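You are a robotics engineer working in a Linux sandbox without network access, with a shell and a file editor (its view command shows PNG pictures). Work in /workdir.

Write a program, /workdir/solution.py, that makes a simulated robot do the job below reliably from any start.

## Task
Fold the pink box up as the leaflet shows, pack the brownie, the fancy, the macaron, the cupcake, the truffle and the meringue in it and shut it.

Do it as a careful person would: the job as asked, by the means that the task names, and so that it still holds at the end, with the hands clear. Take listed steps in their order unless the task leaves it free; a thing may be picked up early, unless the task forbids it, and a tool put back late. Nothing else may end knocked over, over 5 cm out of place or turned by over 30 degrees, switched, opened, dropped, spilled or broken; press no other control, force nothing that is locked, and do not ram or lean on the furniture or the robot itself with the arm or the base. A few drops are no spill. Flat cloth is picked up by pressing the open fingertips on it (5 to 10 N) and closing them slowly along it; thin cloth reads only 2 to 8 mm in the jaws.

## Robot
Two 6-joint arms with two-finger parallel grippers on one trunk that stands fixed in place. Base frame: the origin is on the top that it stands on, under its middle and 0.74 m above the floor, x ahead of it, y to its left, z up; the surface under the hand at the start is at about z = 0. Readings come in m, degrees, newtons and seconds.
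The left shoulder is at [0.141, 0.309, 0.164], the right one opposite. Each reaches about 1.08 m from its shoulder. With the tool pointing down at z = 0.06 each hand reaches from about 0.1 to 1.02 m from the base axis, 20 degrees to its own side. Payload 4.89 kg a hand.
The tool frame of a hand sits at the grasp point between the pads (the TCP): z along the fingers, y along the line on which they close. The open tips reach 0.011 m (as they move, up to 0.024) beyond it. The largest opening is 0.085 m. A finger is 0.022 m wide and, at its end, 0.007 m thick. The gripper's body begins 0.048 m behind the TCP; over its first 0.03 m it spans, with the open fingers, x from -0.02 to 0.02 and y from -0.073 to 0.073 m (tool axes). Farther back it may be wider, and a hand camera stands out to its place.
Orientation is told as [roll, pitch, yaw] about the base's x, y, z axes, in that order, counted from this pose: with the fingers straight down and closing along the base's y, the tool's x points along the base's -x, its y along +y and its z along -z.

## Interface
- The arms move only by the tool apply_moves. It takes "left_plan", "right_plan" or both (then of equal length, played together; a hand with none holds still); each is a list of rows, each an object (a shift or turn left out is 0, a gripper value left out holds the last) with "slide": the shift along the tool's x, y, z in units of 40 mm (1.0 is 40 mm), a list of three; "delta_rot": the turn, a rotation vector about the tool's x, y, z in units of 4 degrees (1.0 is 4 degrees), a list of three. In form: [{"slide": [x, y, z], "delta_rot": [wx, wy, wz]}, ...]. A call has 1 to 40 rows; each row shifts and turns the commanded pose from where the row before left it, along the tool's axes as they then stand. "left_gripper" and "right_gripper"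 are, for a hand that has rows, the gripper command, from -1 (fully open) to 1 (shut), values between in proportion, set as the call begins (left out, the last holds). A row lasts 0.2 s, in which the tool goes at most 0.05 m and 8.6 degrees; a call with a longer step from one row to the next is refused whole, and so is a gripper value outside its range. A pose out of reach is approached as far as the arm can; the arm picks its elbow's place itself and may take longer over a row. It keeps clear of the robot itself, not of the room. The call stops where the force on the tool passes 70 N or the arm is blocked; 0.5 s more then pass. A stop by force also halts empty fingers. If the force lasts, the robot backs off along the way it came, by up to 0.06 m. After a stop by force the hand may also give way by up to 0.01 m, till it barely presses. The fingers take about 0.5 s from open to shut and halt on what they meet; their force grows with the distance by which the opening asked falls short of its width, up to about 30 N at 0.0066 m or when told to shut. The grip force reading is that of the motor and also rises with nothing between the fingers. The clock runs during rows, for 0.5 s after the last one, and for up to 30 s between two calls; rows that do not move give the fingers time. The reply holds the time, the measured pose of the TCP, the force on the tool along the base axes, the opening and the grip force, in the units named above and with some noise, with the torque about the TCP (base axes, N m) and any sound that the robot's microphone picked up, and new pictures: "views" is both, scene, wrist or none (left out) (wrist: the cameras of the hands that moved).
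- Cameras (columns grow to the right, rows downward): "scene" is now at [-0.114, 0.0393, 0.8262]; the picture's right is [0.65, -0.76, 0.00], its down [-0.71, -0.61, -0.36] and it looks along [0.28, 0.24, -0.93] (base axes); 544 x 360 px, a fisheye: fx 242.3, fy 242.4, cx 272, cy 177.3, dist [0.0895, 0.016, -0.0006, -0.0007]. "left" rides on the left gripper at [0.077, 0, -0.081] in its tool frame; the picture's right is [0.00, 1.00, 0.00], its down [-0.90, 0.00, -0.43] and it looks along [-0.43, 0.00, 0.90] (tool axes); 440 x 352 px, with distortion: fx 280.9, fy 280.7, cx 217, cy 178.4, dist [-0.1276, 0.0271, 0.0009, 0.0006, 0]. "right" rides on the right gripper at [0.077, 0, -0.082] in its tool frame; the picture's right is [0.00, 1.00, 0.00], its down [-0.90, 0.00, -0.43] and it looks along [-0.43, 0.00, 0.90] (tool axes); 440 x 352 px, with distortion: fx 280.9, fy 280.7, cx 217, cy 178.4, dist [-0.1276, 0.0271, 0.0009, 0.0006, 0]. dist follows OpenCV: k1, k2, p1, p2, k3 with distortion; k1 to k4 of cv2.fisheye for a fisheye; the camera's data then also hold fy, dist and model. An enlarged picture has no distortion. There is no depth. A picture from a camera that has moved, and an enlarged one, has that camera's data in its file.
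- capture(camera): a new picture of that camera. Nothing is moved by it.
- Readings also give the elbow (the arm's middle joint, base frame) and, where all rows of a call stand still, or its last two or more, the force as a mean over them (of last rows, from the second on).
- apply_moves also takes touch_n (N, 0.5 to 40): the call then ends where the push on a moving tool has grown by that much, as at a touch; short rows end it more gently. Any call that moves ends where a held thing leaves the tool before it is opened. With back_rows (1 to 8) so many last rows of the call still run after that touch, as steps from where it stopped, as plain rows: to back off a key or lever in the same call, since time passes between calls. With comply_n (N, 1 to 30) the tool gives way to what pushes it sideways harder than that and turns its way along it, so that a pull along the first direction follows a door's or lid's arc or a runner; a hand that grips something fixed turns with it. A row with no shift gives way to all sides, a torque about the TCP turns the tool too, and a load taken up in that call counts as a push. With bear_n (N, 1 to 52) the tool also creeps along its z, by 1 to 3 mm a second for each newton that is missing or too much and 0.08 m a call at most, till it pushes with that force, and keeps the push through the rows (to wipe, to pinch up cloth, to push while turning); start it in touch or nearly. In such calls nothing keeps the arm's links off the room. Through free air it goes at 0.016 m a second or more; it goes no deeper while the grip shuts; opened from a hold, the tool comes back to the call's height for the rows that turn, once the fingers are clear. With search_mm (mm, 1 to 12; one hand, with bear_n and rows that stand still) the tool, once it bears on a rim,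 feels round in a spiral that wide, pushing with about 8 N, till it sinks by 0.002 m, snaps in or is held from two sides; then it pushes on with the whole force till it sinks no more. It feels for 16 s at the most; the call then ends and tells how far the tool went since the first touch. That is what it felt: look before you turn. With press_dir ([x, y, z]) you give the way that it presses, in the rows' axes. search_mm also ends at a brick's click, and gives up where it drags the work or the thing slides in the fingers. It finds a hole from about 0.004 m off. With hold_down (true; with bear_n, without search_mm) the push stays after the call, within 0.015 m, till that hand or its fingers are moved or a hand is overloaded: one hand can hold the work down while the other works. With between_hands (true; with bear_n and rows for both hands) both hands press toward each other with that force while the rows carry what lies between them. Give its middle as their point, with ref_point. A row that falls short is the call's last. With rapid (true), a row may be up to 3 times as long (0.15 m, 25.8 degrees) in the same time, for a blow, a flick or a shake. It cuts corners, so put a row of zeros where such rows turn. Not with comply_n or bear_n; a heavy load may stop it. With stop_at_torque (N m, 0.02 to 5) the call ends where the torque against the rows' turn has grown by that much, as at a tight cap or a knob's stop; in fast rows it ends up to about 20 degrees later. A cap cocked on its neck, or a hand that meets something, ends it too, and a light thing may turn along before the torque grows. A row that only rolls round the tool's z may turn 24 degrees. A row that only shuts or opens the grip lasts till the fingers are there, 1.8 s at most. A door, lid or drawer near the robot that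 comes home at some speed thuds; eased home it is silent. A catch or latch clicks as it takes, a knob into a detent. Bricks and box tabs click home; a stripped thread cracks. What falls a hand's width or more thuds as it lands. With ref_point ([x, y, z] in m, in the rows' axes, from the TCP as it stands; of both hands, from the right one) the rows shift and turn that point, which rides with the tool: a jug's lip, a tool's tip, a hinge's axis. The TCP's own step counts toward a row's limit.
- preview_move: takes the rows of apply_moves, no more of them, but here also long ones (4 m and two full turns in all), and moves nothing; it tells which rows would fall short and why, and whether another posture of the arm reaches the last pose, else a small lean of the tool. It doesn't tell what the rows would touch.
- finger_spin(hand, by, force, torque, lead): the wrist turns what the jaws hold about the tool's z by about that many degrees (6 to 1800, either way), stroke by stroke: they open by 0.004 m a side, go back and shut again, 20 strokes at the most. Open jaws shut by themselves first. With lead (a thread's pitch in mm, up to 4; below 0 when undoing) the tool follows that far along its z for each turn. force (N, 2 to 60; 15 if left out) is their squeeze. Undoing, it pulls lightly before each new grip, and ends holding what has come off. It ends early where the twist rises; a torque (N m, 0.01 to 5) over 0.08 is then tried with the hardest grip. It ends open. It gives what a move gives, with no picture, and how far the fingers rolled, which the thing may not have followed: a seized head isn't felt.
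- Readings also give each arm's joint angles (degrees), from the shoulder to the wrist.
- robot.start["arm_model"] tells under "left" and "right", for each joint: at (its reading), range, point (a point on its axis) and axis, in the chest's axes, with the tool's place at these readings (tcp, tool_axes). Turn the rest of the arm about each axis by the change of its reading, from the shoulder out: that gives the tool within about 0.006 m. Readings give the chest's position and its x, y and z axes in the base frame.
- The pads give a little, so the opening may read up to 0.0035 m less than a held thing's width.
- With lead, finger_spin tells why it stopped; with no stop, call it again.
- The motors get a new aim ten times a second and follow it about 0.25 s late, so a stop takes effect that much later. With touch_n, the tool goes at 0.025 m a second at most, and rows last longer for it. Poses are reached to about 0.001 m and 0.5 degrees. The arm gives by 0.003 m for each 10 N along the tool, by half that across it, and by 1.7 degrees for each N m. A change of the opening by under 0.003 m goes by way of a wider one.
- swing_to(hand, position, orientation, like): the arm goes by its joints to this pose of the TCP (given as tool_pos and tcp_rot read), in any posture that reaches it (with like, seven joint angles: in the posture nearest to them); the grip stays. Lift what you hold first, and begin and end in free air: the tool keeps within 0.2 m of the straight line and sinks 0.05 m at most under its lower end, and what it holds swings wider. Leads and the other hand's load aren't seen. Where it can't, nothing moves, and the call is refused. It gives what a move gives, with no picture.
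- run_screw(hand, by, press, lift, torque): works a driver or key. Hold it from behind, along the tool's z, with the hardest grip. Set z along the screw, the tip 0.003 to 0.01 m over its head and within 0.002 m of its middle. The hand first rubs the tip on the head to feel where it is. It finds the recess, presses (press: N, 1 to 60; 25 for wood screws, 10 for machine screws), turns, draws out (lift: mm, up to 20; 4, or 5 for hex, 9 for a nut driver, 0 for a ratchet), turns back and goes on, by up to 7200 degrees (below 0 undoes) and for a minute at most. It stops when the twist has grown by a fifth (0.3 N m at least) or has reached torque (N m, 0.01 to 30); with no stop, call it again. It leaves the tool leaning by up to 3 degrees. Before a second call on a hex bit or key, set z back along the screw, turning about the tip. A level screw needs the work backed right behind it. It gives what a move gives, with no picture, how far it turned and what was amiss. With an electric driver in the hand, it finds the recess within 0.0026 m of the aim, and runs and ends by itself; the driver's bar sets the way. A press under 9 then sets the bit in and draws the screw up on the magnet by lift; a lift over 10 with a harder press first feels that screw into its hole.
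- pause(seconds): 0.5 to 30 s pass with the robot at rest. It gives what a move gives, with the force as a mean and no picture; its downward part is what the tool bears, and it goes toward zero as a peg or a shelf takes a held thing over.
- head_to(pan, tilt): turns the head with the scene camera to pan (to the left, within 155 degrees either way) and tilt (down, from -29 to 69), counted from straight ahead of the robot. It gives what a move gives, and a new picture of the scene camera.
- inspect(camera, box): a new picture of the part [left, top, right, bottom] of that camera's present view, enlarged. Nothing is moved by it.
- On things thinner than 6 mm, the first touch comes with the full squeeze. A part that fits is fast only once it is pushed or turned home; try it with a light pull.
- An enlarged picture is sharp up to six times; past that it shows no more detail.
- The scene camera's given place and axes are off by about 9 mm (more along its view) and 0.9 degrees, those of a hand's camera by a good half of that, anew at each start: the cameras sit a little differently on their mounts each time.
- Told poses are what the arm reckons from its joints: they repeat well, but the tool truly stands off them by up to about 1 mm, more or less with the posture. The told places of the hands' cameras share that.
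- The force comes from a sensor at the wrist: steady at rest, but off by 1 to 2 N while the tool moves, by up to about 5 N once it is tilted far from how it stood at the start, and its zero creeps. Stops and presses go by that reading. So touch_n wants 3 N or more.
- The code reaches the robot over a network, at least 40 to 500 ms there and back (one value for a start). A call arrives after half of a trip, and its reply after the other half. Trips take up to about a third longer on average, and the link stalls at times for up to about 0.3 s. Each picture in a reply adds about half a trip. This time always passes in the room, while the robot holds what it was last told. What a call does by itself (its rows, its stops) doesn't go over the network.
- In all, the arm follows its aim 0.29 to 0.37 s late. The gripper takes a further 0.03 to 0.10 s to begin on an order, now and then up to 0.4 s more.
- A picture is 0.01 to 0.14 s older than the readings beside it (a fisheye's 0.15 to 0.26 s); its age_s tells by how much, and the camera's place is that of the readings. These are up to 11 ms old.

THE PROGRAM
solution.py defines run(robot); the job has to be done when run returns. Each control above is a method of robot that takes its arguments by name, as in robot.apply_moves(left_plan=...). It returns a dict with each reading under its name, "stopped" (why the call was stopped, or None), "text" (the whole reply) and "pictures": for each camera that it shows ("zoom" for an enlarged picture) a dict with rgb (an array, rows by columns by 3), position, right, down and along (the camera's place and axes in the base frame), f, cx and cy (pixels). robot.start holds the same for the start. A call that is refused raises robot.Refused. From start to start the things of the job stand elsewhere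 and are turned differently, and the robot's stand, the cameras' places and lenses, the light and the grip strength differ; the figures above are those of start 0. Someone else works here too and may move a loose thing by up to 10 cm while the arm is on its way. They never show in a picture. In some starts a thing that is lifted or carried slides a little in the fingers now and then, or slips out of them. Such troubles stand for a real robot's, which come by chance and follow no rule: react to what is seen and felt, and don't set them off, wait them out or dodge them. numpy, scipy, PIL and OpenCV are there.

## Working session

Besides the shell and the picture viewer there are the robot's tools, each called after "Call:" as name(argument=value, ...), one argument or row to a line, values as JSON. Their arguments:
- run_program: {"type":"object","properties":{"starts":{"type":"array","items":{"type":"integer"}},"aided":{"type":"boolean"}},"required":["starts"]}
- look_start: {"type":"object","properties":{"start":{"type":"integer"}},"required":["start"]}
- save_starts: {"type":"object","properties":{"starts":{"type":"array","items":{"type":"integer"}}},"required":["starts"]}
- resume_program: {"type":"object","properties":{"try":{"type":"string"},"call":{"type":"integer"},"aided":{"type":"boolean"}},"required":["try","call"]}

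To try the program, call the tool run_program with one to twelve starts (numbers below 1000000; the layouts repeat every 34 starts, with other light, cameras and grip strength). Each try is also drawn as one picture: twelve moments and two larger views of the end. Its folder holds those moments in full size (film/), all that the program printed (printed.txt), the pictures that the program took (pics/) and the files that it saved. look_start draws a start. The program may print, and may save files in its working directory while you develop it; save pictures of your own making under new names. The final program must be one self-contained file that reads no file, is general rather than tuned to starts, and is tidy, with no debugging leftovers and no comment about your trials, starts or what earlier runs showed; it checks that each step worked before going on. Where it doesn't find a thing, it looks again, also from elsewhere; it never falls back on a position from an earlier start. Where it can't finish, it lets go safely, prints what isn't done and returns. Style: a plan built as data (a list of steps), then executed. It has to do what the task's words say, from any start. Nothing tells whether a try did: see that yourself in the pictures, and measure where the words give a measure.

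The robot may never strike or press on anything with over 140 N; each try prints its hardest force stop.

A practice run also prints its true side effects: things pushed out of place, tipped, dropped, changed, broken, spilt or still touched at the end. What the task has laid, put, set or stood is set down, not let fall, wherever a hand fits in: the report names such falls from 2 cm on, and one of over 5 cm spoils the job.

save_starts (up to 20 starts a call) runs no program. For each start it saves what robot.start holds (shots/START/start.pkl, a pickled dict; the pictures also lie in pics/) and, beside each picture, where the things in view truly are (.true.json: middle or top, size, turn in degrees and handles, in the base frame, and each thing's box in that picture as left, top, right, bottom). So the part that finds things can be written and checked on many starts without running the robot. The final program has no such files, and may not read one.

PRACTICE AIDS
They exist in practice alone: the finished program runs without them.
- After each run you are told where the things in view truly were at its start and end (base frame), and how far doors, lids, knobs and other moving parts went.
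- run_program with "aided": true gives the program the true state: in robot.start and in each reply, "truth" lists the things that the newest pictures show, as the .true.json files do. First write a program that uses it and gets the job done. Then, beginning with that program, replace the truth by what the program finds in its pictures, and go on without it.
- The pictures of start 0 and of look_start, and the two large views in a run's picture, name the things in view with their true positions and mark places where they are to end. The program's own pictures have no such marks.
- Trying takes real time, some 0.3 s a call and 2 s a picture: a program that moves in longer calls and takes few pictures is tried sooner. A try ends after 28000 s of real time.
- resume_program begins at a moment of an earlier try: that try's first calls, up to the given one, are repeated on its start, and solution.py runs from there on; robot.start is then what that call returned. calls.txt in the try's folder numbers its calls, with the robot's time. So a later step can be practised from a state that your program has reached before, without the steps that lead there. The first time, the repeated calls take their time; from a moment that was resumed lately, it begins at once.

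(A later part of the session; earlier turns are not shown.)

```bash
cd /workdir && cat src/a_geometry.py src/b_motion.py
```

```text
"""Folds the pink box, packs the six sweets in it and shuts it.

Lengths are in mm and angles in degrees. A pose is a 4 x 4 matrix. The box frame sits in the
middle of the box's floor, with X toward its left side and Y toward its front wall.
"""
import re
from collections import namedtuple
from functools import partial

import cv2
import numpy as np
from scipy.optimize import least_squares, minimize
from scipy.spatial.transform import Rotation


class Trouble(Exception):
    """A step cannot be done, or did not work."""


# ---------------------------------------------------------------- geometry

UP = np.array([0.0, 0.0, 1.0])
FINGERS_DOWN = np.diag([-1.0, 1.0, -1.0])


def sin(angle):
    return np.sin(np.radians(angle))


def cos(angle):
    return np.cos(np.radians(angle))


def atan2(y, x):
    return np.degrees(np.arctan2(y, x))


def dot(a, b):
    return np.einsum("...i,...i->...", a, b)


def norm(a):
    return np.linalg.norm(a, axis=-1)


def turn(axis, angle):
    return Rotation.from_rotvec(np.multiply(axis, np.radians(angle))).as_matrix()


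def frame(origin=(0, 0, 0), axes=np.eye(3)):
    pose = np.eye(4)
    pose[:3, :3], pose[:3, 3] = axes, origin
    return pose


def on_table(x, y, yaw):
    return frame((x, y, 0), turn(UP, yaw))


def carry(pose, points):
    return np.asarray(points, float) @ pose[:3, :3].T + pose[:3, 3]


def raised(pose, height):
    return frame(UP * height) @ pose


def hand_axes(yaw, lean=0, toward=0):
    """Fingers down and turned by yaw, with the wrist leaning over toward a direction."""
    return turn((-sin(toward), cos(toward), 0), lean) @ turn(UP, yaw) @ FINGERS_DOWN


def segment_gaps(a, b):
    """Distances between segments, given as (..., 2, 3) arrays."""
    u, v, r = a[..., 1, :] - a[..., 0, :], b[..., 1, :] - b[..., 0, :], a[..., 0, :] - b[..., 0, :]
    uu, vv, uv, ur, vr = dot(u, u), dot(v, v), dot(u, v), dot(u, r), dot(v, r)
    s = np.clip((uv * vr - ur * vv) / (uu * vv - uv * uv + 1e-3), 0, 1)
    t = np.clip((uv * s + vr) / vv, 0, 1)
    s = np.clip((uv * t - ur) / uu, 0, 1)
    return norm(r + s[..., None] * u - t[..., None] * v)


def capsule_gaps(a, radii_a, b, radii_b):
    """Free space between each capsule of a and each capsule of b."""
    return segment_gaps(a[..., :, None, :, :], b[..., None, :, :, :]) - radii_a[:, None] - radii_b


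# ---------------------------------------------------------------- the box

CARD = 1.6
Panel = namedtuple("Panel", "parent crease outward outline")


def oblong(x0, x1, y0, y1):
    return [(x0, y0), (x1, y0), (x1, y1), (x0, y1)]


def with_right_twins(panels):
    for name, p in list(panels.items()):
        if name.startswith("left"):
            crease, outward, *outline = [(-x, y) for x, y in [p.crease, p.outward] + p.outline[::-1]]
            panels[name.replace("left", "right")] = Panel(
                p.parent.replace("left", "right"), crease, outward, outline)
    return panels


PANELS = with_right_twins({
    "floor": Panel(None, None, None, oblong(-101, 101, -80, 79.3)),
    "front wall": Panel("floor", (0, 79.3), (0, 1), oblong(-101, 101, 79.3, 131.7)),
    "wall top": Panel("front wall", (0, 131.7), (0, 1), oblong(-99, 99, 131.7, 135.9)),
    "inner wall": Panel("wall top", (0, 135.9), (0, 1), [(-99, 135.9), (99, 135.9), (96, 186.8), (-96, 186.8)]),
    "back wall": Panel("floor", (0, -80), (0, -1), oblong(-101, 101, -132, -80)),
    "lid": Panel("back wall", (0, -132), (0, -1), oblong(-98, 98, -284, -132)),
    "lid flap": Panel("lid", (0, -284), (0, -1), [(-94, -284), (-82, -330.5), (82, -330.5), (94, -284)]),
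    "left side": Panel("floor", (101, 0), (1, 0), oblong(101, 153.6, -78.3, 77.3)),
    "left front ear": Panel("left side", (127, 77.3), (0, 1),
                            [(103.5, 77.3), (152.3, 77.3), (152.3, 117), (141.8, 136.8), (103.5, 136.8)]),
    "left back ear": Panel("left side", (127, -78.3), (0, -1),
                           [(103.5, -78.3), (103.5, -136), (141.8, -136), (152.3, -117), (152.3, -78.3)]),
    "left lid wing": Panel("lid", (98, -224), (1, 0),
                           [(98, -137), (98, -281.3), (143, -263.8), (143, -186), (127.6, -158.8),
                            (115.8, -145.5), (105, -139.3)]),
})


def panel_poses(angles):
    """What carries each panel from the flat blank to its place, for these crease angles."""
    poses = {"floor": frame(UP * CARD / 2)}
    for name, p in PANELS.items():
        if p.parent:
            crease = np.array([*p.crease, 0])
            axes = turn((p.outward[1], -p.outward[0], 0), angles.get(name, 0))
            poses[name] = poses[p.parent] @ frame(crease - axes @ crease, axes)
    return poses


def box_outlines(place, angles):
    base = on_table(*place)
    return {name: carry(base @ pose, [(x, y, 0) for x, y in PANELS[name].outline])
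            for name, pose in panel_poses(angles).items()}


def box_edges(place, angles):
    return np.concatenate([np.stack([c, np.roll(c, -1, 0)], 1)
                           for c in box_outlines(place, angles).values()])


# The squeezes are how far past its width the jaws may be asked to shut, from the lightest to the
# most that it bears.
Sweet = namedtuple("Sweet", "length width height cornered squeezes")
SWEETS = {
    "brownie": Sweet(46, 34, 22, True, np.linspace(2.7, 3.2, 2)),
    "fancy": Sweet(40, 40, 24, True, np.linspace(1.2, 3.2, 6)),
    "macaron": Sweet(41, 41, 23, False, np.linspace(0.5, 3.3, 8)),
    "cupcake": Sweet(40, 40, 37, False, np.linspace(3.7, 4.2, 2)),
    "truffle": Sweet(31, 31, 27, False, np.linspace(1.6, 3.6, 6)),
    "meringue": Sweet(40, 40, 31, False, np.linspace(0.4, 3.7, 12)),
}


def twist_between(sweet, place, earlier):
    """The least turn that takes a sweet from one place to another."""
    period = 90 if sweet.length == sweet.width else 180
    return (place[2] - earlier[2] + period / 2) % period - period / 2


# ---------------------------------------------------------------- the robot's body

HANDS = ("left", "right")
OTHER = {"left": "right", "right": "left"}
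MIRROR = {"left": np.array([1, -1, 1]), "right": np.array([1, 1, 1])}
ARM_FOOT = np.array([60, -420, 164])
JOINT_RANGE = np.array([[-170, 170], [-95, 112], [2, 164], [-66, 273], [8, 170], [-175, 175]])
WIDEST = 85
FINGERTIPS = np.array([11, 6.8])
# Capsules: base, shoulder, upper arm, elbow, forearm, three of the wrist, then those of the hand.
RADII = np.array([75, 84, 55, 78, 42, 40, 40, 40, 40, 22, 24, 24, 15, 15, 11, 11])
MAST = np.array([[(0, 0, -10), (0, 0, 40)], [(-60, 0, 90), (45, 0, 90)], [(0, 0, 100), (-160, 0, 820)]])
MAST_RADII = np.array([52, 30, 20])
FEET = np.array([MAST[0], [(60, -420, 0), (60, -420, 60)]])
FEET_RADII = np.array([52, 97])


def tip_reach(width):
    """How far the fingertips stand out beyond the TCP at this opening."""
    return np.sqrt(57.5 ** 2 - (width / 2 - 5.65) ** 2) - 33


def tip_pose(point, axes, width=0):
    return frame(np.asarray(point, float) - axes[:, 2] * tip_reach(width), axes)


def tip_extent(axes, direction):
    """How far the shut fingertips reach from their middle in a direction."""
    return np.abs(np.asarray(direction) @ axes[:, :2]) @ FINGERTIPS


def hand_capsules(width):
    tip = tip_reach(width)
    body = [[(0, 0, -180), (0, 0, -115)], [(0, -20, -70), (0, 20, -70)],
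            [(-38, 0, -110), (-38, 0, -95)], [(82, -5, -100), (82, 5, -100)]]
    links = [[(0, s * (width / 2 + 22), tip - 54), (0, s * (51 + width * 0.12), -65 - width / 4)]
             for s in (1, -1)]
    fingers = [[(0, s * (width / 2 + 4), tip - 9), (0, s * (width / 2 + 7), tip - 50)] for s in (1, -1)]
    return np.array(body + links + fingers)


def arm_joints(hand, poses):
    """The six joint angles for each pose of the TCP."""
    x, z, p = (np.asarray(poses)[..., :3, i] * MIRROR[hand] for i in (0, 2, 3))
    wrist = p - 242 * z - ARM_FOOT
    reach = np.sqrt(np.maximum(norm(wrist[..., :2]) ** 2 - 134 ** 2, 0))
    pan = (atan2(wrist[..., 1], wrist[..., 0]) - atan2(134, reach) + 180) % 360 - 180
    ahead = np.stack([cos(pan), sin(pan), 0 * pan], -1)
    pitch = atan2(-dot(z, ahead), -z[..., 2])
    swing = np.degrees(np.arccos(np.clip(dot(z, np.cross(UP, ahead)), -1, 1)))
    link = ahead * cos(pitch)[..., None] - UP * sin(pitch)[..., None]
    u, v = dot(wrist - 100 * link, ahead), (wrist - 100 * link)[..., 2]
    elbow = np.degrees(np.arccos(np.clip((u * u + v * v - 425 ** 2 - 392 ** 2) / (2 * 425 * 392), -1, 1)))
    lift = atan2(u, v) - atan2(392 * sin(elbow), 425 + 392 * cos(elbow))
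    roll = atan2(dot(x, np.cross(link, z)), -dot(x, link))
    return np.stack([pan, lift, elbow, lift + elbow - pitch, swing, roll], -1)


def arm_shape(hand, joints, width):
    """The poses of the TCP (n, 4, 4) and the arm's capsules (n, 16, 2, 3) for rows of joint angles."""
    pan, lift, elbow, bend, swing, roll = np.atleast_2d(joints).T[..., None]
    ahead = np.hstack([cos(pan), sin(pan), 0 * pan])
    side = np.cross(UP, ahead)
    pitch = lift + elbow - bend
    upper = 425 * (ahead * sin(lift) + UP * cos(lift))
    w1 = upper + 392 * (ahead * sin(lift + elbow) + UP * cos(lift + elbow)) + 7 * side
    link = ahead * cos(pitch) - UP * sin(pitch)
    w2 = w1 + 127 * side
    w3 = w2 + 100 * link
    z = side * cos(swing) - sin(swing) * (ahead * sin(pitch) + UP * cos(pitch))
    x = np.cross(link, z) * sin(roll) - link * cos(roll)
    ends = [(0 * z - 100 * UP, 0 * z + 20 * UP), (38 * side, 158 * side),
            (138 * side, 138 * side + 0.94 * upper), (upper + 27 * side, upper + 147 * side),
            (upper + 7 * side, w1), (w1 - 20 * side, w1 + 120 * side),
            (w2 - 10 * link, w3 + 10 * link), (w3 - 20 * z, w3 + 60 * z)]
    mirror = MIRROR[hand]
    arm = (np.transpose(ends, (2, 0, 1, 3)) + ARM_FOOT) * mirror
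    x, z, p = x * mirror, z * mirror, (w3 + 242 * z + ARM_FOOT) * mirror
    poses = np.tile(np.eye(4), (len(p), 1, 1))
    poses[:, :3] = np.stack([x, np.cross(z, x), z, p], -1)
    gripper = p[:, None, None] + np.einsum("nij,cej->ncei", poses[:, :3, :3], hand_capsules(width))
    return poses, np.concatenate([arm, gripper], 1)


def body_clearance(joints, capsules):
    """Free space of one arm to the mast, to its own base and to its joint stops."""
    own = capsule_gaps(capsules[:, 5:], RADII[5:], capsules[:, :5], RADII[:5])
    own[:, :3, 4] = np.inf
    mast = capsule_gaps(capsules[:, 2:], RADII[2:], MAST, MAST_RADII)
    stops = np.minimum(joints - JOINT_RANGE[:, 0], JOINT_RANGE[:, 1] - joints).min(-1)
    _, lift, elbow, bend = joints.T[:4]
    reach = 425 * sin(lift) + 392 * sin(lift + elbow) + 100 * cos(lift + elbow - bend)
    return np.minimum.reduce([own.min((1, 2)), mast.min((1, 2)) + 7, 7 * stops, reach - 85])


# ---------------------------------------------------------------- moving the arms

FAST, SLOW = 48, 12  # mm in a row of 0.2 s
ROW_TURN = 8.4
ELBOW_ROOM = 950  # how far to either side the arms may swing
LEAFLET_SIZE = np.array([193, 420, 270])
LEAFLET_SLOPE = 33
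PARKED = {"left": frame((380, 330, 330), hand_axes(-45)), "right": frame((-250, -260, 300), hand_axes(110))}
ASIDE = {**PARKED, "left": frame((230, 760, 380), hand_axes(20))}


class Arms:
    """Moves the hands, and keeps them clear of the robot and of what is known to stand around."""

    def __init__(self, robot):
        self.robot = robot
        self.reply = robot.start
        self.aim = {h: self.pose(h) for h in HANDS}
        self.width = {h: self.opening(h) for h in HANDS}
        self.leaflet = None  # x, y and yaw of the middle of its front foot
        self.wall = None  # the same, for the wall behind the table
        self.edges = np.zeros((0, 2, 3))
        self.clicks = 0  # heard so far
        self.random = np.random.default_rng(0)

    def pose(self, hand):
        axes = Rotation.from_euler("xyz", self.reply[hand + "_tcp_rot"], degrees=True).as_matrix()
        return frame(np.multiply(self.reply[hand + "_tool_pos"], 1000), axes @ FINGERS_DOWN)

    def opening(self, hand):
        return 1000 * self.reply[hand + "_opening"]

    def note(self, reply):
        self.reply = reply
        self.clicks += reply["text"].count("click")

    def wait(self, seconds):
        self.note(self.robot.pause(seconds=seconds))
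        return self.reply

    def grip(self, hand):
        """The force of the jaws, once it has settled."""
        return np.median([self.wait(0.5)[hand + "_grasp_force"] for _ in range(3)])

    def force(self, hand):
        return np.array(self.reply[hand + "_wrist_force"])

    def body(self):
        """The capsules of the whole robot as it stands, and their radii."""
        shapes = [arm_shape(h, arm_joints(h, self.pose(h)), self.opening(h))[1][0] for h in HANDS]
        return np.concatenate(shapes + [MAST, FEET]), np.concatenate([RADII + 2, RADII + 2, MAST_RADII, FEET_RADII])

    def in_rows(self, paths):
        """Cuts lists of (pose, pace), run together, into the poses between rows. A repeat is a rest."""
        poses = {h: [self.aim[h]] for h in paths}
        for i in range(max(map(len, paths.values()))):
            steps, count = {}, 1
            for h, path in paths.items():
                goal, pace = path[min(i, len(path) - 1)]
                at = poses[h][-1]
                shift = goal[:3, 3] - at[:3, 3]
                twist = Rotation.from_matrix(at[:3, :3].T @ goal[:3, :3]).as_rotvec(degrees=True)
                steps[h] = at, shift, twist
                count = max(count, int(np.ceil(max(norm(shift) / pace, norm(twist) / ROW_TURN) - 1e-6)))
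            for h, (at, shift, twist) in steps.items():
                poses[h] += [frame(at[:3, 3] + shift * t, at[:3, :3] @ turn(twist, t))
                             for t in np.arange(1, count + 1) / count]
        return {h: np.array(p) for h, p in poses.items()}

    @staticmethod
    def plans(poses):
        return {h + "_plan": [{"slide": (step[:3, 3] / 40).tolist(),
                               "delta_rot": (Rotation.from_matrix(step[:3, :3]).as_rotvec(degrees=True) / 4).tolist()}
                              for step in np.linalg.inv(p[:-1]) @ p[1:]] for h, p in poses.items()}

    def allowed(self, paths):
        """Whether the controller would run these paths to their end."""
        poses = self.in_rows(paths)
        picks = np.unique(np.linspace(0, max(map(len, poses.values())) - 1, 41).round().astype(int))
        return "short" not in self.robot.preview_move(**self.plans({h: p[picks] for h, p in poses.items()}))["text"]

    def move(self, paths, widths=None, patience=4, **options):
        """Runs the paths.

        The robot also stops where a light grip loses its force. The move then goes on: the
        cameras tell afterward whether the thing is still held.
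        """
        poses = self.in_rows(paths)
        self.width.update(widths or {})
        grips = {h + "_gripper": float(np.clip(1 - 2 * w / WIDEST, -1, 1)) for h, w in (widths or {}).items()}
        for first in range(0, max(map(len, poses.values())) - 1, 40):
            part = {h: poses[h][first:first + 41] for h in paths}
            self.note(self.robot.apply_moves(**self.plans(part), **grips, **options))
            cut = self.reply["stopped"] or "out of reach" * ("out of reach" in self.reply["text"])
            self.aim.update({h: self.pose(h) if cut else part[h][-1] for h in paths})
            slack = re.search(r"(?:row (\d+).*)?left the tool", cut)
            if slack and patience:
                remaining = {h: [(p, FAST) for p in poses[h][first + int(slack[1] or 1):]] for h in paths}
                return self.move(remaining, widths, patience - 1, **options)
            if cut:
                raise Trouble(f"a move was cut short: {cut}")

    def set_jaws(self, hand, width):
        self.move({hand: [(self.aim[hand], SLOW)] * 2}, {hand: width})

    def to_furniture(self, points):
        """How far points stand off the wall and the leaflet. Until these are seen, only the air close by is free."""
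        if self.wall is None:
            return np.minimum(580 - points[..., 0], np.maximum(points[..., 2] - LEAFLET_SIZE[2], 240 - points[..., 0]))
        x, y, z = np.moveaxis(carry(np.linalg.inv(on_table(*self.leaflet)), points), -1, 0)
        depth, length, height = LEAFLET_SIZE
        leaflet = np.maximum.reduce([z * sin(LEAFLET_SLOPE) - x * cos(LEAFLET_SLOPE), x - depth,
                                     np.abs(y) - length / 2, z - height])
        wall = -carry(np.linalg.inv(on_table(*self.wall)), points)[..., 0]
        sides = np.minimum(ELBOW_ROOM, 620 + 1.5 * points[..., 2]) - np.abs(points[..., 1])
        return np.minimum.reduce([leaflet, wall, sides])

    def gaps(self, hand, joints, width):
        """Free space of one arm to the furniture and to the robot for rows of joint angles, and its capsules."""
        capsules = arm_shape(hand, joints, width)[1]
        furniture = self.to_furniture(capsules[:, 3:]) - RADII[3:, None]
        return furniture.min((1, 2)), body_clearance(joints, capsules), capsules

    def room(self, hand, joints, width):
        furniture, body, capsules = self.gaps(hand, joints, width)
        return np.minimum(furniture, body), capsules

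    def clearances(self, joints, widths):
        """Free space for rows of twelve joint angles: five columns for hard things, four for table and box."""
        hard, low, shapes = [], [], []
        for h, part in zip(HANDS, np.split(np.atleast_2d(joints), 2, 1)):
            *gaps, capsules = self.gaps(h, part, widths[h])
            shapes.append(capsules)
            hard += gaps
            low += [(capsules[:, 5:, :, 2] - RADII[5:, None]).min((1, 2)) - 50,
                    capsule_gaps(capsules[:, 5:], RADII[5:], self.edges, 0).min((1, 2), initial=99)]
        return np.stack(hard + [capsule_gaps(shapes[0], RADII, shapes[1], RADII).min((1, 2))] + low, 1)

    def joints(self, poses):
        return np.concatenate([arm_joints(h, poses.get(h, self.aim[h])) for h in HANDS])

    def room_alone(self, hand, poses, width, parked=PARKED):
        """Free space of one arm at each of these poses, with the other one out of the way."""
        gaps, capsules = self.room(hand, arm_joints(hand, poses), width)
        other = arm_shape(OTHER[hand], arm_joints(OTHER[hand], parked[OTHER[hand]]), 0)[1]
        return np.minimum(gaps, capsule_gaps(capsules, RADII, other, RADII).min((1, 2)) + 10)

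    def route(self, start, goal, widths, moving, margin):
        """Joint angles that lead from start to goal through free space: two random trees that meet."""
        ends = np.array([start, goal])
        tight = self.clearances(ends, widths) - 3
        growth = (margin - 28) / 60 * np.repeat(["left" in moving, "right" in moving, 1, 0], (2, 2, 1, 4))

        def reach(a, b):
            line = np.linspace(a, b, int(np.abs(b - a).max() / 2.5) + 2)
            away = np.abs(line[:, None] - ends).max(-1, keepdims=True)
            need = np.minimum((tight + growth * away).min(1), margin)
            blocked = (self.clearances(line, widths) < need).any(1)
            return line[max(blocked.argmax() - 2, 0)] if blocked.any() else b

        if reach(start, goal) is goal:
            return [start, goal]
        spread = np.tile([20, 14, 18, 25, 18, 45], 2) * np.repeat([h in moving for h in HANDS], 6)
        trees = [[[start]], [[goal]]]
        for attempt in range(1500):
            target = start + (goal - start) * np.repeat(self.random.random(2), 6)
            target = target + spread * self.random.normal(size=12) * self.random.uniform(0.1, min(0.3 + attempt / 50, 1.5))
            if attempt % 3 == 2 and attempt > 30:
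                open_air = frame(self.random.uniform((150, -200, 120), (380, 330, 330)), FINGERS_DOWN)
                hand = self.random.choice(list(moving))
                target[6 * HANDS.index(hand):][:5] = arm_joints(hand, open_air)[:5]
            for tree in trees[::1 if attempt % 2 else -1]:
                branch = min(tree, key=lambda b: norm(b[-1] - target))
                target = reach(branch[-1], target)
                tree.append(branch + [target])
            if trees[0][-1][-1] is trees[1][-1][-1]:
                break
        else:
            raise Trouble("no free way for the arms")
        way = trees[0][-1] + trees[1][-1][-2::-1]
        for share in (1, 0.5, 1, 0.5, 0.25, 1, 0.15):
            for i in range(len(way) - 2, 0, -1):
                point = way[i] + share * ((way[i - 1] + way[i + 1]) / 2 - way[i])
                if reach(way[i - 1], point) is point and reach(way[i + 1], point) is point:
                    way[i:i + 1] = [] if share == 1 else [point]
        return way

    def travel(self, goals, widths=None):
        """Takes hands through the air to poses."""
        for h in goals:
            if norm(self.pose(h)[:3, 3] - self.aim[h][:3, 3]) > 2.5 and norm(self.force(h)) < 6:
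                self.aim[h] = self.pose(h)
        planned = {**self.width, **(widths or {})}
        start, goal = self.joints({}), self.joints(goals)
        if self.clearances(goal, planned)[0, :5].min() < -10:
            raise Trouble("no room for the hand")
        for margin in (28, 36, 44, 30, 52, 60):
            way = self.route(start, goal, planned, goals, margin)
            line = np.concatenate([np.linspace(a, b, int(np.abs(b - a).max() * 4) + 2) for a, b in zip(way, way[1:])])
            poses = {h: arm_shape(h, part, 0)[0] for h, part in zip(HANDS, np.split(line, 2, 1)) if h in goals}
            cost = 0
            for p in poses.values():
                steps = np.linalg.inv(p[:-1]) @ p[1:]
                twist = np.degrees(Rotation.from_matrix(steps[:, :3, :3]).magnitude())
                cost = np.maximum(cost, np.maximum(norm(steps[:, :3, 3]) / FAST, twist / ROW_TURN))
            cost = np.append(0, np.cumsum(cost))
            picks = [0]
            while cost[-1] - cost[picks[-1]] > 1:
                picks.append(np.searchsorted(cost, cost[picks[-1]] + 1) - 1)
            paths = {h: [(p, FAST) for p in [*poses[h][picks[1:]], goals[h]]] for h in goals}
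            if self.allowed(paths):
                return self.move(paths, widths)
        raise Trouble("the controller allows no way for the arms")
```

```bash
cd /workdir && cat src/c_paths.py; sed -n 1,260p src/d_eyes.py
```

```text
# ---------------------------------------------------------------- fingertip paths, in the box frame

CREEP_TIME = 4.5  # a crease that is kept bent this long springs back less
SPRING_BACK = 66


def crease_plane(name, along, axes):
    """A panel's length, and the pose that has the fingertip's near face s beyond its crease, z up."""
    panel = PANELS[name]
    out = np.array([*panel.outward, 0.0])
    length = (np.subtract(panel.outline, panel.crease) @ panel.outward).max()
    origin = np.array([*panel.crease, 0]) + np.abs(np.cross(UP, out)) * along
    origin = origin + out * tip_extent(axes, out) + UP * tip_extent(axes, UP)
    return length, lambda s, z: tip_pose(origin + out * s + UP * z, axes)


def lift_strokes(name, along, axes):
    """Rubs a flat panel's edge up off the table, then goes under it again and takes it to 55 degrees."""
    length, at = crease_plane(name, along, axes)
    r = length - 6
    first = [(at(length + 5, z), pace) for z, pace in ((75, FAST), (12, 32), (3, 4.5), (-1.2, 1.1), (-1.2, 1))]
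    first += [(at(r, -1.2), 1), (at(r, -1.2), SLOW)]
    first += [(at(r * cos(a), r * sin(a)), SLOW) for a in range(5, 46, 5)]
    first += [(at(length + 6, 30), SLOW), (at(length + 6, 9), SLOW), (at(length + 6, 1.5), 4)]
    second = [(at(r, 1.5), 4.5)] + [(at(r * cos(a), r * sin(a) - min(a / 3, 6)), SLOW) for a in range(10, 56, 9)]
    return [first, second]


def fold_strokes(name, along, bend):
    """Lifts a flat panel and bends it over so far that it springs back to about upright."""
    axes = hand_axes(0)
    length, at = crease_plane(name, along, axes)
    first, second = lift_strokes(name, along, axes)
    for a, r in np.linspace((72, 0.68 * length), (bend, 0.85 * length), 8):
        second.append((at(r * cos(a) + CARD / 2 * sin(a), r * sin(a) + CARD / 2 * (1 - cos(a))), SLOW))
    return [first, second, [(at(-25, 0.8 * length), 16), (at(-5, length + 25), 24)]]


def ear_grasp(name, yaw, angle):
    """The pose that pinches an ear from above, with the ear turned in by an angle."""
    panel = PANELS[name]
    side, end = np.sign(panel.crease[0]), panel.outward[1]
    angles = {panel.parent: 90}
    upright = panel_poses(angles)[name]
    pinch = tip_pose(carry(upright, (side * 139, end * 125, 0)), hand_axes(yaw))
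    return panel_poses({**angles, name: angle})[name] @ np.linalg.inv(upright) @ pinch


def ear_strokes(name, yaw, start, bend):
    """Goes down astride an ear, twists it in about its crease, and eases it back."""
    def twist(a, b):
        return [(ear_grasp(name, yaw, angle), 20) for angle in np.linspace(a, b, int(abs(b - a) / 8.3) + 2)]

    over, back = twist(start, bend), twist(bend, bend - SPRING_BACK)
    return [[(raised(over[0][0], 40), FAST), over[0]], over, back, [back[-1]] * 2 + [(raised(back[-1][0], 50), 25)]]


def front_strokes():
    """Lifts the inner wall's edge, then stands it and the front wall up as one."""
    def at(s, z, lean):
        return hook_pose("front wall", 0, s, z, lean, 180)

    first, second = lift_strokes("inner wall", 0, hand_axes(270))
    arc = [(at(100 * cos(a), 100 * sin(a) - min(a / 6, 12), np.interp(a, (60, 108), (0, 20))), SLOW)
           for a in range(6, 109, 6)]
    return [first, second[:1] + arc, [(at(10, 100, 12), 20), (at(50, 125, 4), FAST)]]


ROLL_WIDTHS = 32, 20


def roll_strokes(crest):
    """One open finger rolls the inner wall over, close to its creases; the other backs the front wall."""
    def at(s, z, lean, width=ROLL_WIDTHS[0]):
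        to_middle = width / 2 * np.array([0, -cos(lean), sin(lean)])
        return tip_pose((0, PANELS["front wall"].crease[1] + s, z) + to_middle, hand_axes(0, lean, 90), width)

    over = [(at(s, min(z, crest), 28), 14) for s, z in ((85, 45), (50, 66), (25, 76), (8, 72), (4, 60))]
    down = [(at(s, min(z, crest), lean, ROLL_WIDTHS[1]), 5) for s, z, lean in
            ((4, 55, 28), (4, 49, 28), (2, 44, 28), (1, 41, 20), (1, 35, 10), (1, 27, 0), (1, 12, 0))]
    return [[(at(125, 110, 28), FAST), (at(130, 32, 28), 32)] + over, down]


def wall_grasp(along, z, yaw=0, lean=0):
    """Shut fingertips at the rolled front wall."""
    return tip_pose((along, 77, z), hand_axes(yaw, lean, 90))


def hook_pose(name, along, s, z, lean, yaw=0, width=0):
    """The fingertips' leading corner s beyond a crease and z up, the wrist leaning outward."""
    panel = PANELS[name]
    out = np.array([*panel.outward, 0.0])
    toward = atan2(out[1], out[0])
    corner = np.array([*panel.crease, 0]) + np.abs(np.cross(UP, out)) * along + out * s + UP * z
    middle = corner + FINGERTIPS[0] * (out * cos(lean) - UP * sin(lean))
    return tip_pose(middle, hand_axes(toward + yaw, lean, toward), width)


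def hook_strokes(name, along, bend):
    """Goes under a panel that stands out over the table's edge and bends it over."""
    def at(s, z, lean=16):
        return hook_pose(name, along, s, z, lean)

    over = [(at(34 * cos(a) + CARD / 2 * sin(a), 34 * sin(a) + CARD / 2 * (1 - cos(a)),
                np.interp(a, (40, 130), (16, 0))), SLOW) for a in np.linspace(0, bend, 12)]
    return [[(at(54, 75), FAST), (at(54, 12), 32), (at(54, -24), 6)], [(at(37, -24), 6)] + over,
            [(at(44 * cos(bend - 35), 44 * sin(bend - 35), 0), 16), (at(75 * cos(bend - 66), 75, 0), 24)]]


def at_back(s, z, width=0):
    return hook_pose("back wall", 0, s, z, 22, 0, width)


def at_front(y, z, lean=12):
    return hook_pose("front wall", -20, y - PANELS["front wall"].crease[1], z, lean, 180)


def over_hinge(first, last):
    """Pushes the lid down from one slope to another."""
    return [(at_back(-96 * cos(slope), 53.6 + 96 * sin(slope)), 12)
            for slope in np.linspace(first, last, int(abs(first - last) / 7) + 2)]


def lid_stroke():
    """Swings the lid up from below, and over till its wings are between the sides."""
    return ([(at_back(246, 75), FAST), (at_back(246, -25), 25), (at_back(193, -25), 12)]
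            + [(at_back(r * cos(a), r * sin(a)), 28) for a, r in np.linspace((0, 190), (90, 150), 10)]
            + over_hinge(83, 41))


def tuck_strokes():
    """Hand, stroke and opening: the right hand backs the box, the left one steers the flap in."""
    wide = 70
    return [
        ("right", over_hinge(41, 21), 0),
        ("left", [(at_front(76, 108, 18), 12)], 0),
        ("right", over_hinge(21, 34) + [(at_back(20, 85), 25)], 0),
        ("right", [(at_back(20, 85, wide), 12)] * 2 + [(at_back(20, 42, wide), 22), (at_back(0, 42, wide), 5)], wide),
        ("left", [(at_front(y, z), 5) for y, z in ((83, 99), (74, 90), (64, 82), (64, 82), (65, 70), (66, 58.5))], 0),
        ("left", [(at_front(84, 62), 7), (at_front(84, 102), 25), (at_front(45, 102), 25),
                  (at_front(45, 80, 4), 12), (at_front(45, 52.5, 0), 5)], 0),
    ]


# ---------------------------------------------------------------- pictures


class Picture:
    """An undistorted picture, with its camera's pose and the robot's capsules at that moment."""

    def __init__(self, camera, shot, capsules, radii):
        self.camera = camera
        self.lens = np.array([[shot["f"], 0, shot["cx"]], [0, shot.get("fy") or shot["f"], shot["cy"]], [0, 0, 1]])
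        self.rgb = np.float32(shot["rgb"])
        if np.any(shot.get("dist")):
            self.rgb = cv2.undistort(self.rgb, self.lens, np.array(shot["dist"]))
        axes = np.transpose([shot["right"], shot["down"], shot["along"]])
        self.pose = self.told = frame(np.multiply(shot["position"], 1000), axes)
        own = segment_gaps(capsules, self.pose[:3, 3] + np.outer((0, 1), UP)) < radii + 4
        self.capsules, self.radii = capsules[~own], radii[~own]

    def mount(self, error):
        """Corrects the camera's pose: a shift and a turn on its mount, and a shift of what carries it."""
        shift, twist = error[:6].reshape(2, 3) @ (np.eye(3) if self.camera == "scene" else self.told[:3, :3].T)
        self.pose = frame(self.told[:3, 3] + shift + error[6:], turn(twist, 1) @ self.told[:3, :3])
        return self

    def local(self, points):
        return (points - self.pose[:3, 3]) @ self.pose[:3, :3]

    def pixels(self, points):
        seen = self.local(points) @ self.lens.T
        return seen[..., :2] / np.maximum(seen[..., 2:], 1)

    def rays(self, pixels):
        """The ways from the camera through pixels, scaled to a depth of 1."""
        return np.insert(pixels, 2, 1, -1) @ (self.pose[:3, :3] @ np.linalg.inv(self.lens)).T

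    def points(self, pixels, height=0):
        rays = self.rays(pixels)
        return self.pose[:3, 3] + rays * (self.pose[2, 3] - height) / np.maximum(-rays[..., 2:], 0.05)

    def shows(self, points):
        """Whether points lie in the picture, and not behind the robot."""
        pixels = self.pixels(points)
        shown = (pixels > 4).all(-1) & (pixels < np.array(self.rgb.shape[1::-1]) - 5).all(-1)
        lines = np.stack(np.broadcast_arrays(self.pose[:3, 3], points[shown]), 1)
        shown[shown] = (segment_gaps(lines[:, None], self.capsules) > self.radii).all(1)
        return shown

    def grid(self, step):
        rows, columns = self.rgb.shape[:2]
        return np.stack(np.meshgrid(np.arange(0, columns, step), np.arange(0, rows, step)), -1) + (step - 1) / 2

    def unhidden(self, height):
        """For each pixel, how far it sees past the robot down to this height: from 0 to 1."""
        return cv2.resize(np.float32(self.shows(self.points(self.grid(8), height))), self.rgb.shape[1::-1])

    def depths(self, pixels, outlines):
        """At what depth each pixel meets the nearest of these flat, convex outlines."""
        corners, rays = outlines - self.pose[:3, 3], self.rays(pixels)
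        fans = np.cross(corners, np.roll(corners, -1, 1))
        normals = fans.sum(1)
        heights = dot(normals, corners[:, 0])
        inside = ((fans * np.sign(heights)[:, None, None]) @ rays.T >= 0).all(1)
        return np.where(inside, heights[:, None] / (normals @ rays.T + 1e-9), np.inf).min(0)


def read(image, pixels):
    """The values of an image at an (n, m, 2) array of pixels; 0 outside it."""
    return cv2.remap(image, np.float32(pixels), None, cv2.INTER_LINEAR)


def pinkness(rgb):
    """About 0 on the table and on the robot, and over PINK on the card, also where glare makes it pale."""
    return np.log(rgb + 12) @ np.float32([1, -2, 1]) * np.clip(rgb[..., 1] / 90 - 0.3, 1, 2)


# ---------------------------------------------------------------- finding the box

PINK = 0.24
MOUNT_ERROR = {"scene": np.repeat([7, 0.6, 1], 3), **dict.fromkeys(HANDS, np.repeat([3.5, 0.35, 0.6], 3))}
Match = namedtuple("Match", "picture chosen faces pixels normals scale support")


def on_card(point, panels=PANELS.values()):
    return any(cv2.pointPolygonTest(np.float32(p.outline), tuple(map(float, point)), False) >= 0 for p in panels)


def rim_samples():
    """Along all outlines: the panel's number, a point, the way out of the panel, and whether it is a cut edge."""
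    samples = []
    for number, panel in enumerate(PANELS.values()):
        corners = np.array(panel.outline, float)
        for a, b in zip(corners, np.roll(corners, -1, 0)):
            out = np.array([b[1] - a[1], a[0] - b[0]]) / norm(b - a)
            count = int(norm(b - a) / (6 if "ear" in list(PANELS)[number] else 11))
            for point in a + np.outer((np.arange(count) + 0.5) / max(count, 1), b - a):
                samples.append((number, (*point, 0, 1), (*out, 0, 0), not on_card(point + out)))
    return [np.array(column) for column in zip(*samples)]


def face_samples():
    samples = [(number, (x, y, 0, 1)) for number, panel in enumerate(PANELS.values())
               for x in range(-138, 139, 23) for y in range(-320, 186, 22) if on_card((x, y), [panel])]
    return [np.array(column) for column in zip(*samples)]


RIM_PANEL, RIM_POINT, RIM_OUT, RIM_CUT = rim_samples()
FACE_PANEL, FACE_POINT = face_samples()
CORNERS = np.array([[(*p.outline[min(i, len(p.outline) - 1)], 0, 1) for i in range(7)] for p in PANELS.values()])


def box_poses(place, angles):
    return (on_table(*place) @ np.array(list(panel_poses(angles).values())))[:, :3]


def each(poses, vectors):
    return np.einsum("nij,n...j->n...i", poses, vectors)


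def match_rim(picture, poses, reach):
    """Looks across each edge of the model that should show, up to reach mm off, for where the pink ends."""
    frames = poses[RIM_PANEL]
    middles, outs = each(frames, RIM_POINT), each(frames, RIM_OUT)
    sight = picture.pose[:3, 3] - middles
    # The pink ends on the card's near face at a cut, but goes on round a crease.
    face = np.sign(dot(sight, frames[:, :, 2])) * np.where(RIM_CUT, 1, -np.sign(dot(sight, outs)))
    faces = RIM_POINT + CARD / 2 * (np.outer(face, (0, 0, 1, 0)) + RIM_OUT * ~RIM_CUT[:, None] / 2)
    points = each(frames, faces)
    pixels, depth = picture.pixels(points), np.maximum(picture.local(points)[:, 2], 1)
    normals = (picture.pixels(points + np.cross(frames[:, :, 2], outs)) - pixels)[:, ::-1] * (1, -1)
    normals *= (np.sign(dot(normals, picture.pixels(points + outs) - pixels)) / (norm(normals) + 1e-9))[:, None]
    scale = picture.lens[0, 0] / depth
    inner, at, *outer = (picture.depths(pixels + normals * (side * (1 + scale))[:, None], each(poses, CORNERS))
                         for side in (-1, 0, 1, 3))
    bare = np.isinf(outer).all(0)
    cut_shows = RIM_CUT & (CARD * scale * dot(outs, sight) / norm(sight) > 0.7) & (middles[:, 2] > 5) & (reach < 8)
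    in_front = (at > depth - np.where(RIM_CUT, 0.5, 3)) & (inner > depth - 25) & np.isfinite(inner)
    chosen = (depth > 50) & in_front & (bare | cut_shows)
    chosen[chosen] = picture.shows(points[chosen])
    faces, pixels, normals, scale = faces[chosen], pixels[chosen], normals[chosen], scale[chosen]
    if not chosen.any():
        return Match(picture, chosen, faces, pixels, normals, scale, scale)
    step = np.maximum(reach * scale / 12, 0.5)[:, None]
    offsets = np.arange(-15, 16) * step
    colours = read(picture.rgb, pixels[:, None] + normals[:, None] * offsets[..., None])
    colours = cv2.blur(colours, (3, 1))
    pink, tint = pinkness(colours), colours @ (1, -2, 1)
    before, after = np.maximum(pink[:, :-6], pink[:, 1:-5]), np.minimum(pink[:, 5:-1], pink[:, 6:])
    evidence = np.clip((1 - after / np.maximum(before, PINK) - 0.12) / 0.25, 0, 1) * (before > PINK)
    slope = np.where(bare[chosen, None], tint[:, 1:-3] - tint[:, 3:-1], pink[:, 1:-3] - pink[:, 3:-1])
    left, peak, right = slope[:, :-2], slope[:, 1:-1], slope[:, 2:]
    found = offsets[:, 3:-3] + step * np.clip((right - left) / (4 * peak - 2 * left - 2 * right + 1e-6), -0.5, 0.5)
    merit = evidence * (peak >= np.maximum(left, right)) * np.exp(-2 * (found / (reach * scale[:, None])) ** 2)
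    best = found[np.arange(len(found)), merit.argmax(1)]
    return Match(picture, chosen, faces, pixels + normals * best[:, None], normals, scale, merit.max(1))


def misfit(matches, poses):
    """How far, in mm, the model's edges lie off those that were found."""
    return np.concatenate([
        dot(m.picture.pixels(each(poses[RIM_PANEL[m.chosen]], m.faces)) - m.pixels, m.normals) / m.scale * (m.support > 0.15)
        for m in matches])


def edges_seen(pictures, place, angles, reach=4):
    """The length of edge, in cm, that shows where the model has it, and the length that should.

    Edges of the model that fall on one another in a picture count once.
    """
    poses, seen, due = box_poses(place, angles), 0, 1
    for picture in pictures:
        m = match_rim(picture, poses, reach)
        apart = (m.pixels[:, None] - m.pixels) / m.scale[:, None]
        crowd = np.clip(1 - norm(apart) / 10, 0, 1) * np.clip(2 - np.abs(dot(apart, m.normals)) / 1.5, 0, 1)
        seen, due = seen + (m.support / crowd.sum(0)).sum(), due + (1 / crowd.sum(0)).sum()
    return seen, due


def share_seen(pictures, place, angles):
    return np.divide(*edges_seen(pictures, place, angles))


def agreement(pictures, place, angles):
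    return np.dot(edges_seen(pictures, place, angles), (1, -0.4))


def fit_rim(pictures, model, values, spreads, reaches):
    """Tunes the values that model(values) turns into the panels' poses, till the edges fit the pictures."""
    start = values
    for reach in reaches:
        poses = model(values)
        matches = [match_rim(picture, poses, reach) for picture in pictures]

        def errors(values):
            off = misfit(matches, model(values))
            return np.append(off / (1 + (5 * off / reach) ** 2) ** 0.35, (values - start) / spreads)

        values = least_squares(errors, values, x_scale=spreads, ftol=1e-3, max_nfev=8).x
    return values


def fit_box(pictures, place, angles, free=(), reaches=(12, 6, 3)):
    """The place, and the angles with those of the free creases tuned, that fit the pictures best."""
    def tuned(values):
        return values[:3], {**angles, **dict(zip(free, values[3:]))}

    values = np.array([*place, *(angles[name] for name in free)], float)
    spreads = np.array([15, 15, 5] + [5] * len(free), float)
    return tuned(fit_rim(pictures, lambda v: box_poses(*tuned(v)), values, spreads, reaches))


def search_box(picture, angles, yaws):
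    """The place near the robot where the box would cover most pink and least else."""
    pink = pinkness(cv2.GaussianBlur(picture.rgb, (0, 0), 1.5)) > PINK
    value = cv2.GaussianBlur(np.float32(np.where(pink, 1, -picture.unhidden(0))), (0, 0), 4)
    shifts = np.array([(x, y, 0) for x in range(-110, 300, 12) for y in range(-380, -20, 12)])
    scores = np.array([read(value, picture.pixels(each(box_poses((0, 0, yaw), angles)[FACE_PANEL], FACE_POINT)
                                                  + shifts[:, None])).sum(1) for yaw in yaws])
    row, column = np.unravel_index(scores.argmax(), scores.shape)
    return np.array([*shifts[column, :2], yaws[row]], float)


def likely_shapes(name):
    """The crease angles that a panel, with what hangs on it, may have once it has been worked on."""
    if name.endswith("side"):
        return [{name: a, name[:-4] + "front ear": ears, name[:-4] + "back ear": ears}
                for a in range(0, 103, 3) for ears in ((0, -20, -41) if a > 55 else (0,))] + [{name: a} for a in range(75, 103, 3)]
    if name == "front wall":
        return [{name: a, "wall top": top, "inner wall": inner} for a in range(0, 91, 2)
                for top, inner in ((0, 0), (1, 11), (45, 45))]
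    if name == "lid":
        ajar = [(wall, lid) for wall in (20, 30, 40, 45, 50, 55, 65, 75, 84) for lid in range(0, 70, 4)]
        return ([{"back wall": wall, "lid": lid, "lid flap": 50} for wall, lid in [(0, 0)] + ajar]
                + [{"back wall": 88, "lid": lid, "lid flap": 87} for lid in range(93, 77, -2)])
    return [{name: a} for a in range(-84 if name.endswith("ear") else 0, 112, 3)]


# ---------------------------------------------------------------- finding the other things

# Logarithms of red over green, of blue over green and of brightness, each less that of the table.
TONES = {
    "table": (0, 0, 0), "shadow": (0, -0.01, -0.7), "black": (-0.06, 0.06, -1.3), "white": (-0.1, 0.08, 0.35),
    "grey": (-0.14, 0.13, -0.2), "blue": (-0.28, 0.22, -0.3), "pink": (0.18, 0.2, 0), "green": (-0.26, -0.16, 0),
    "mint": (-0.24, -0.05, 0.25), "yellow": (-0.04, -0.26, 0.1), "cream": (-0.1, -0.15, 0.42),
    "orange": (0.12, -0.3, -0.1), "chocolate": (0.23, -0.09, -0.8),
}
# The tones that mark a thing out, those of its trimming and of glare, the radius of its corners,
# and its profile as pairs of a height and a share of its full width.
Look = namedtuple("Look", "tones trimming corner profile")
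LOOKS = {
    "brownie": Look(["chocolate"], ["white", "grey"], 2, [(0, 1), (21.5, 0.99)]),
    "fancy": Look(["yellow", "cream"], ["pink", "orange", "white"], 7, [(13, 1.04), (23, 0.93)]),
    "macaron": Look(["green", "mint"], ["white"], 20.5, [(0, 0.8), (7, 1.04), (20.5, 1), (23, 0.8)]),
    "cupcake": Look(["orange", "blue"], ["pink", "white"], 20, [(0, 0.71), (18.5, 1), (28, 0.74), (37, 0.2)]),
    "truffle": Look(["chocolate"], ["orange"], 15.5, [(0, 0.72), (13, 1.04), (22.5, 0.82), (26, 0.4)]),
    "meringue": Look(["white", "grey"], [], 20, [(3, 0.98), (13, 0.88), (31, 0.12)]),
    "plug": Look(["white", "grey"], ["black"], 34, [(0, 1), (4, 1), (27, 0.1)]),
}
SIZES = {"plug": (68, 68), **{name: sweet[:2] for name, sweet in SWEETS.items()}}
RINGS = np.array([0.35, 0.6, 0.8, 0.9, 0.96, 1.04, 1.1, 1.2, 1.35])
RECOGNISED = 0.48
```

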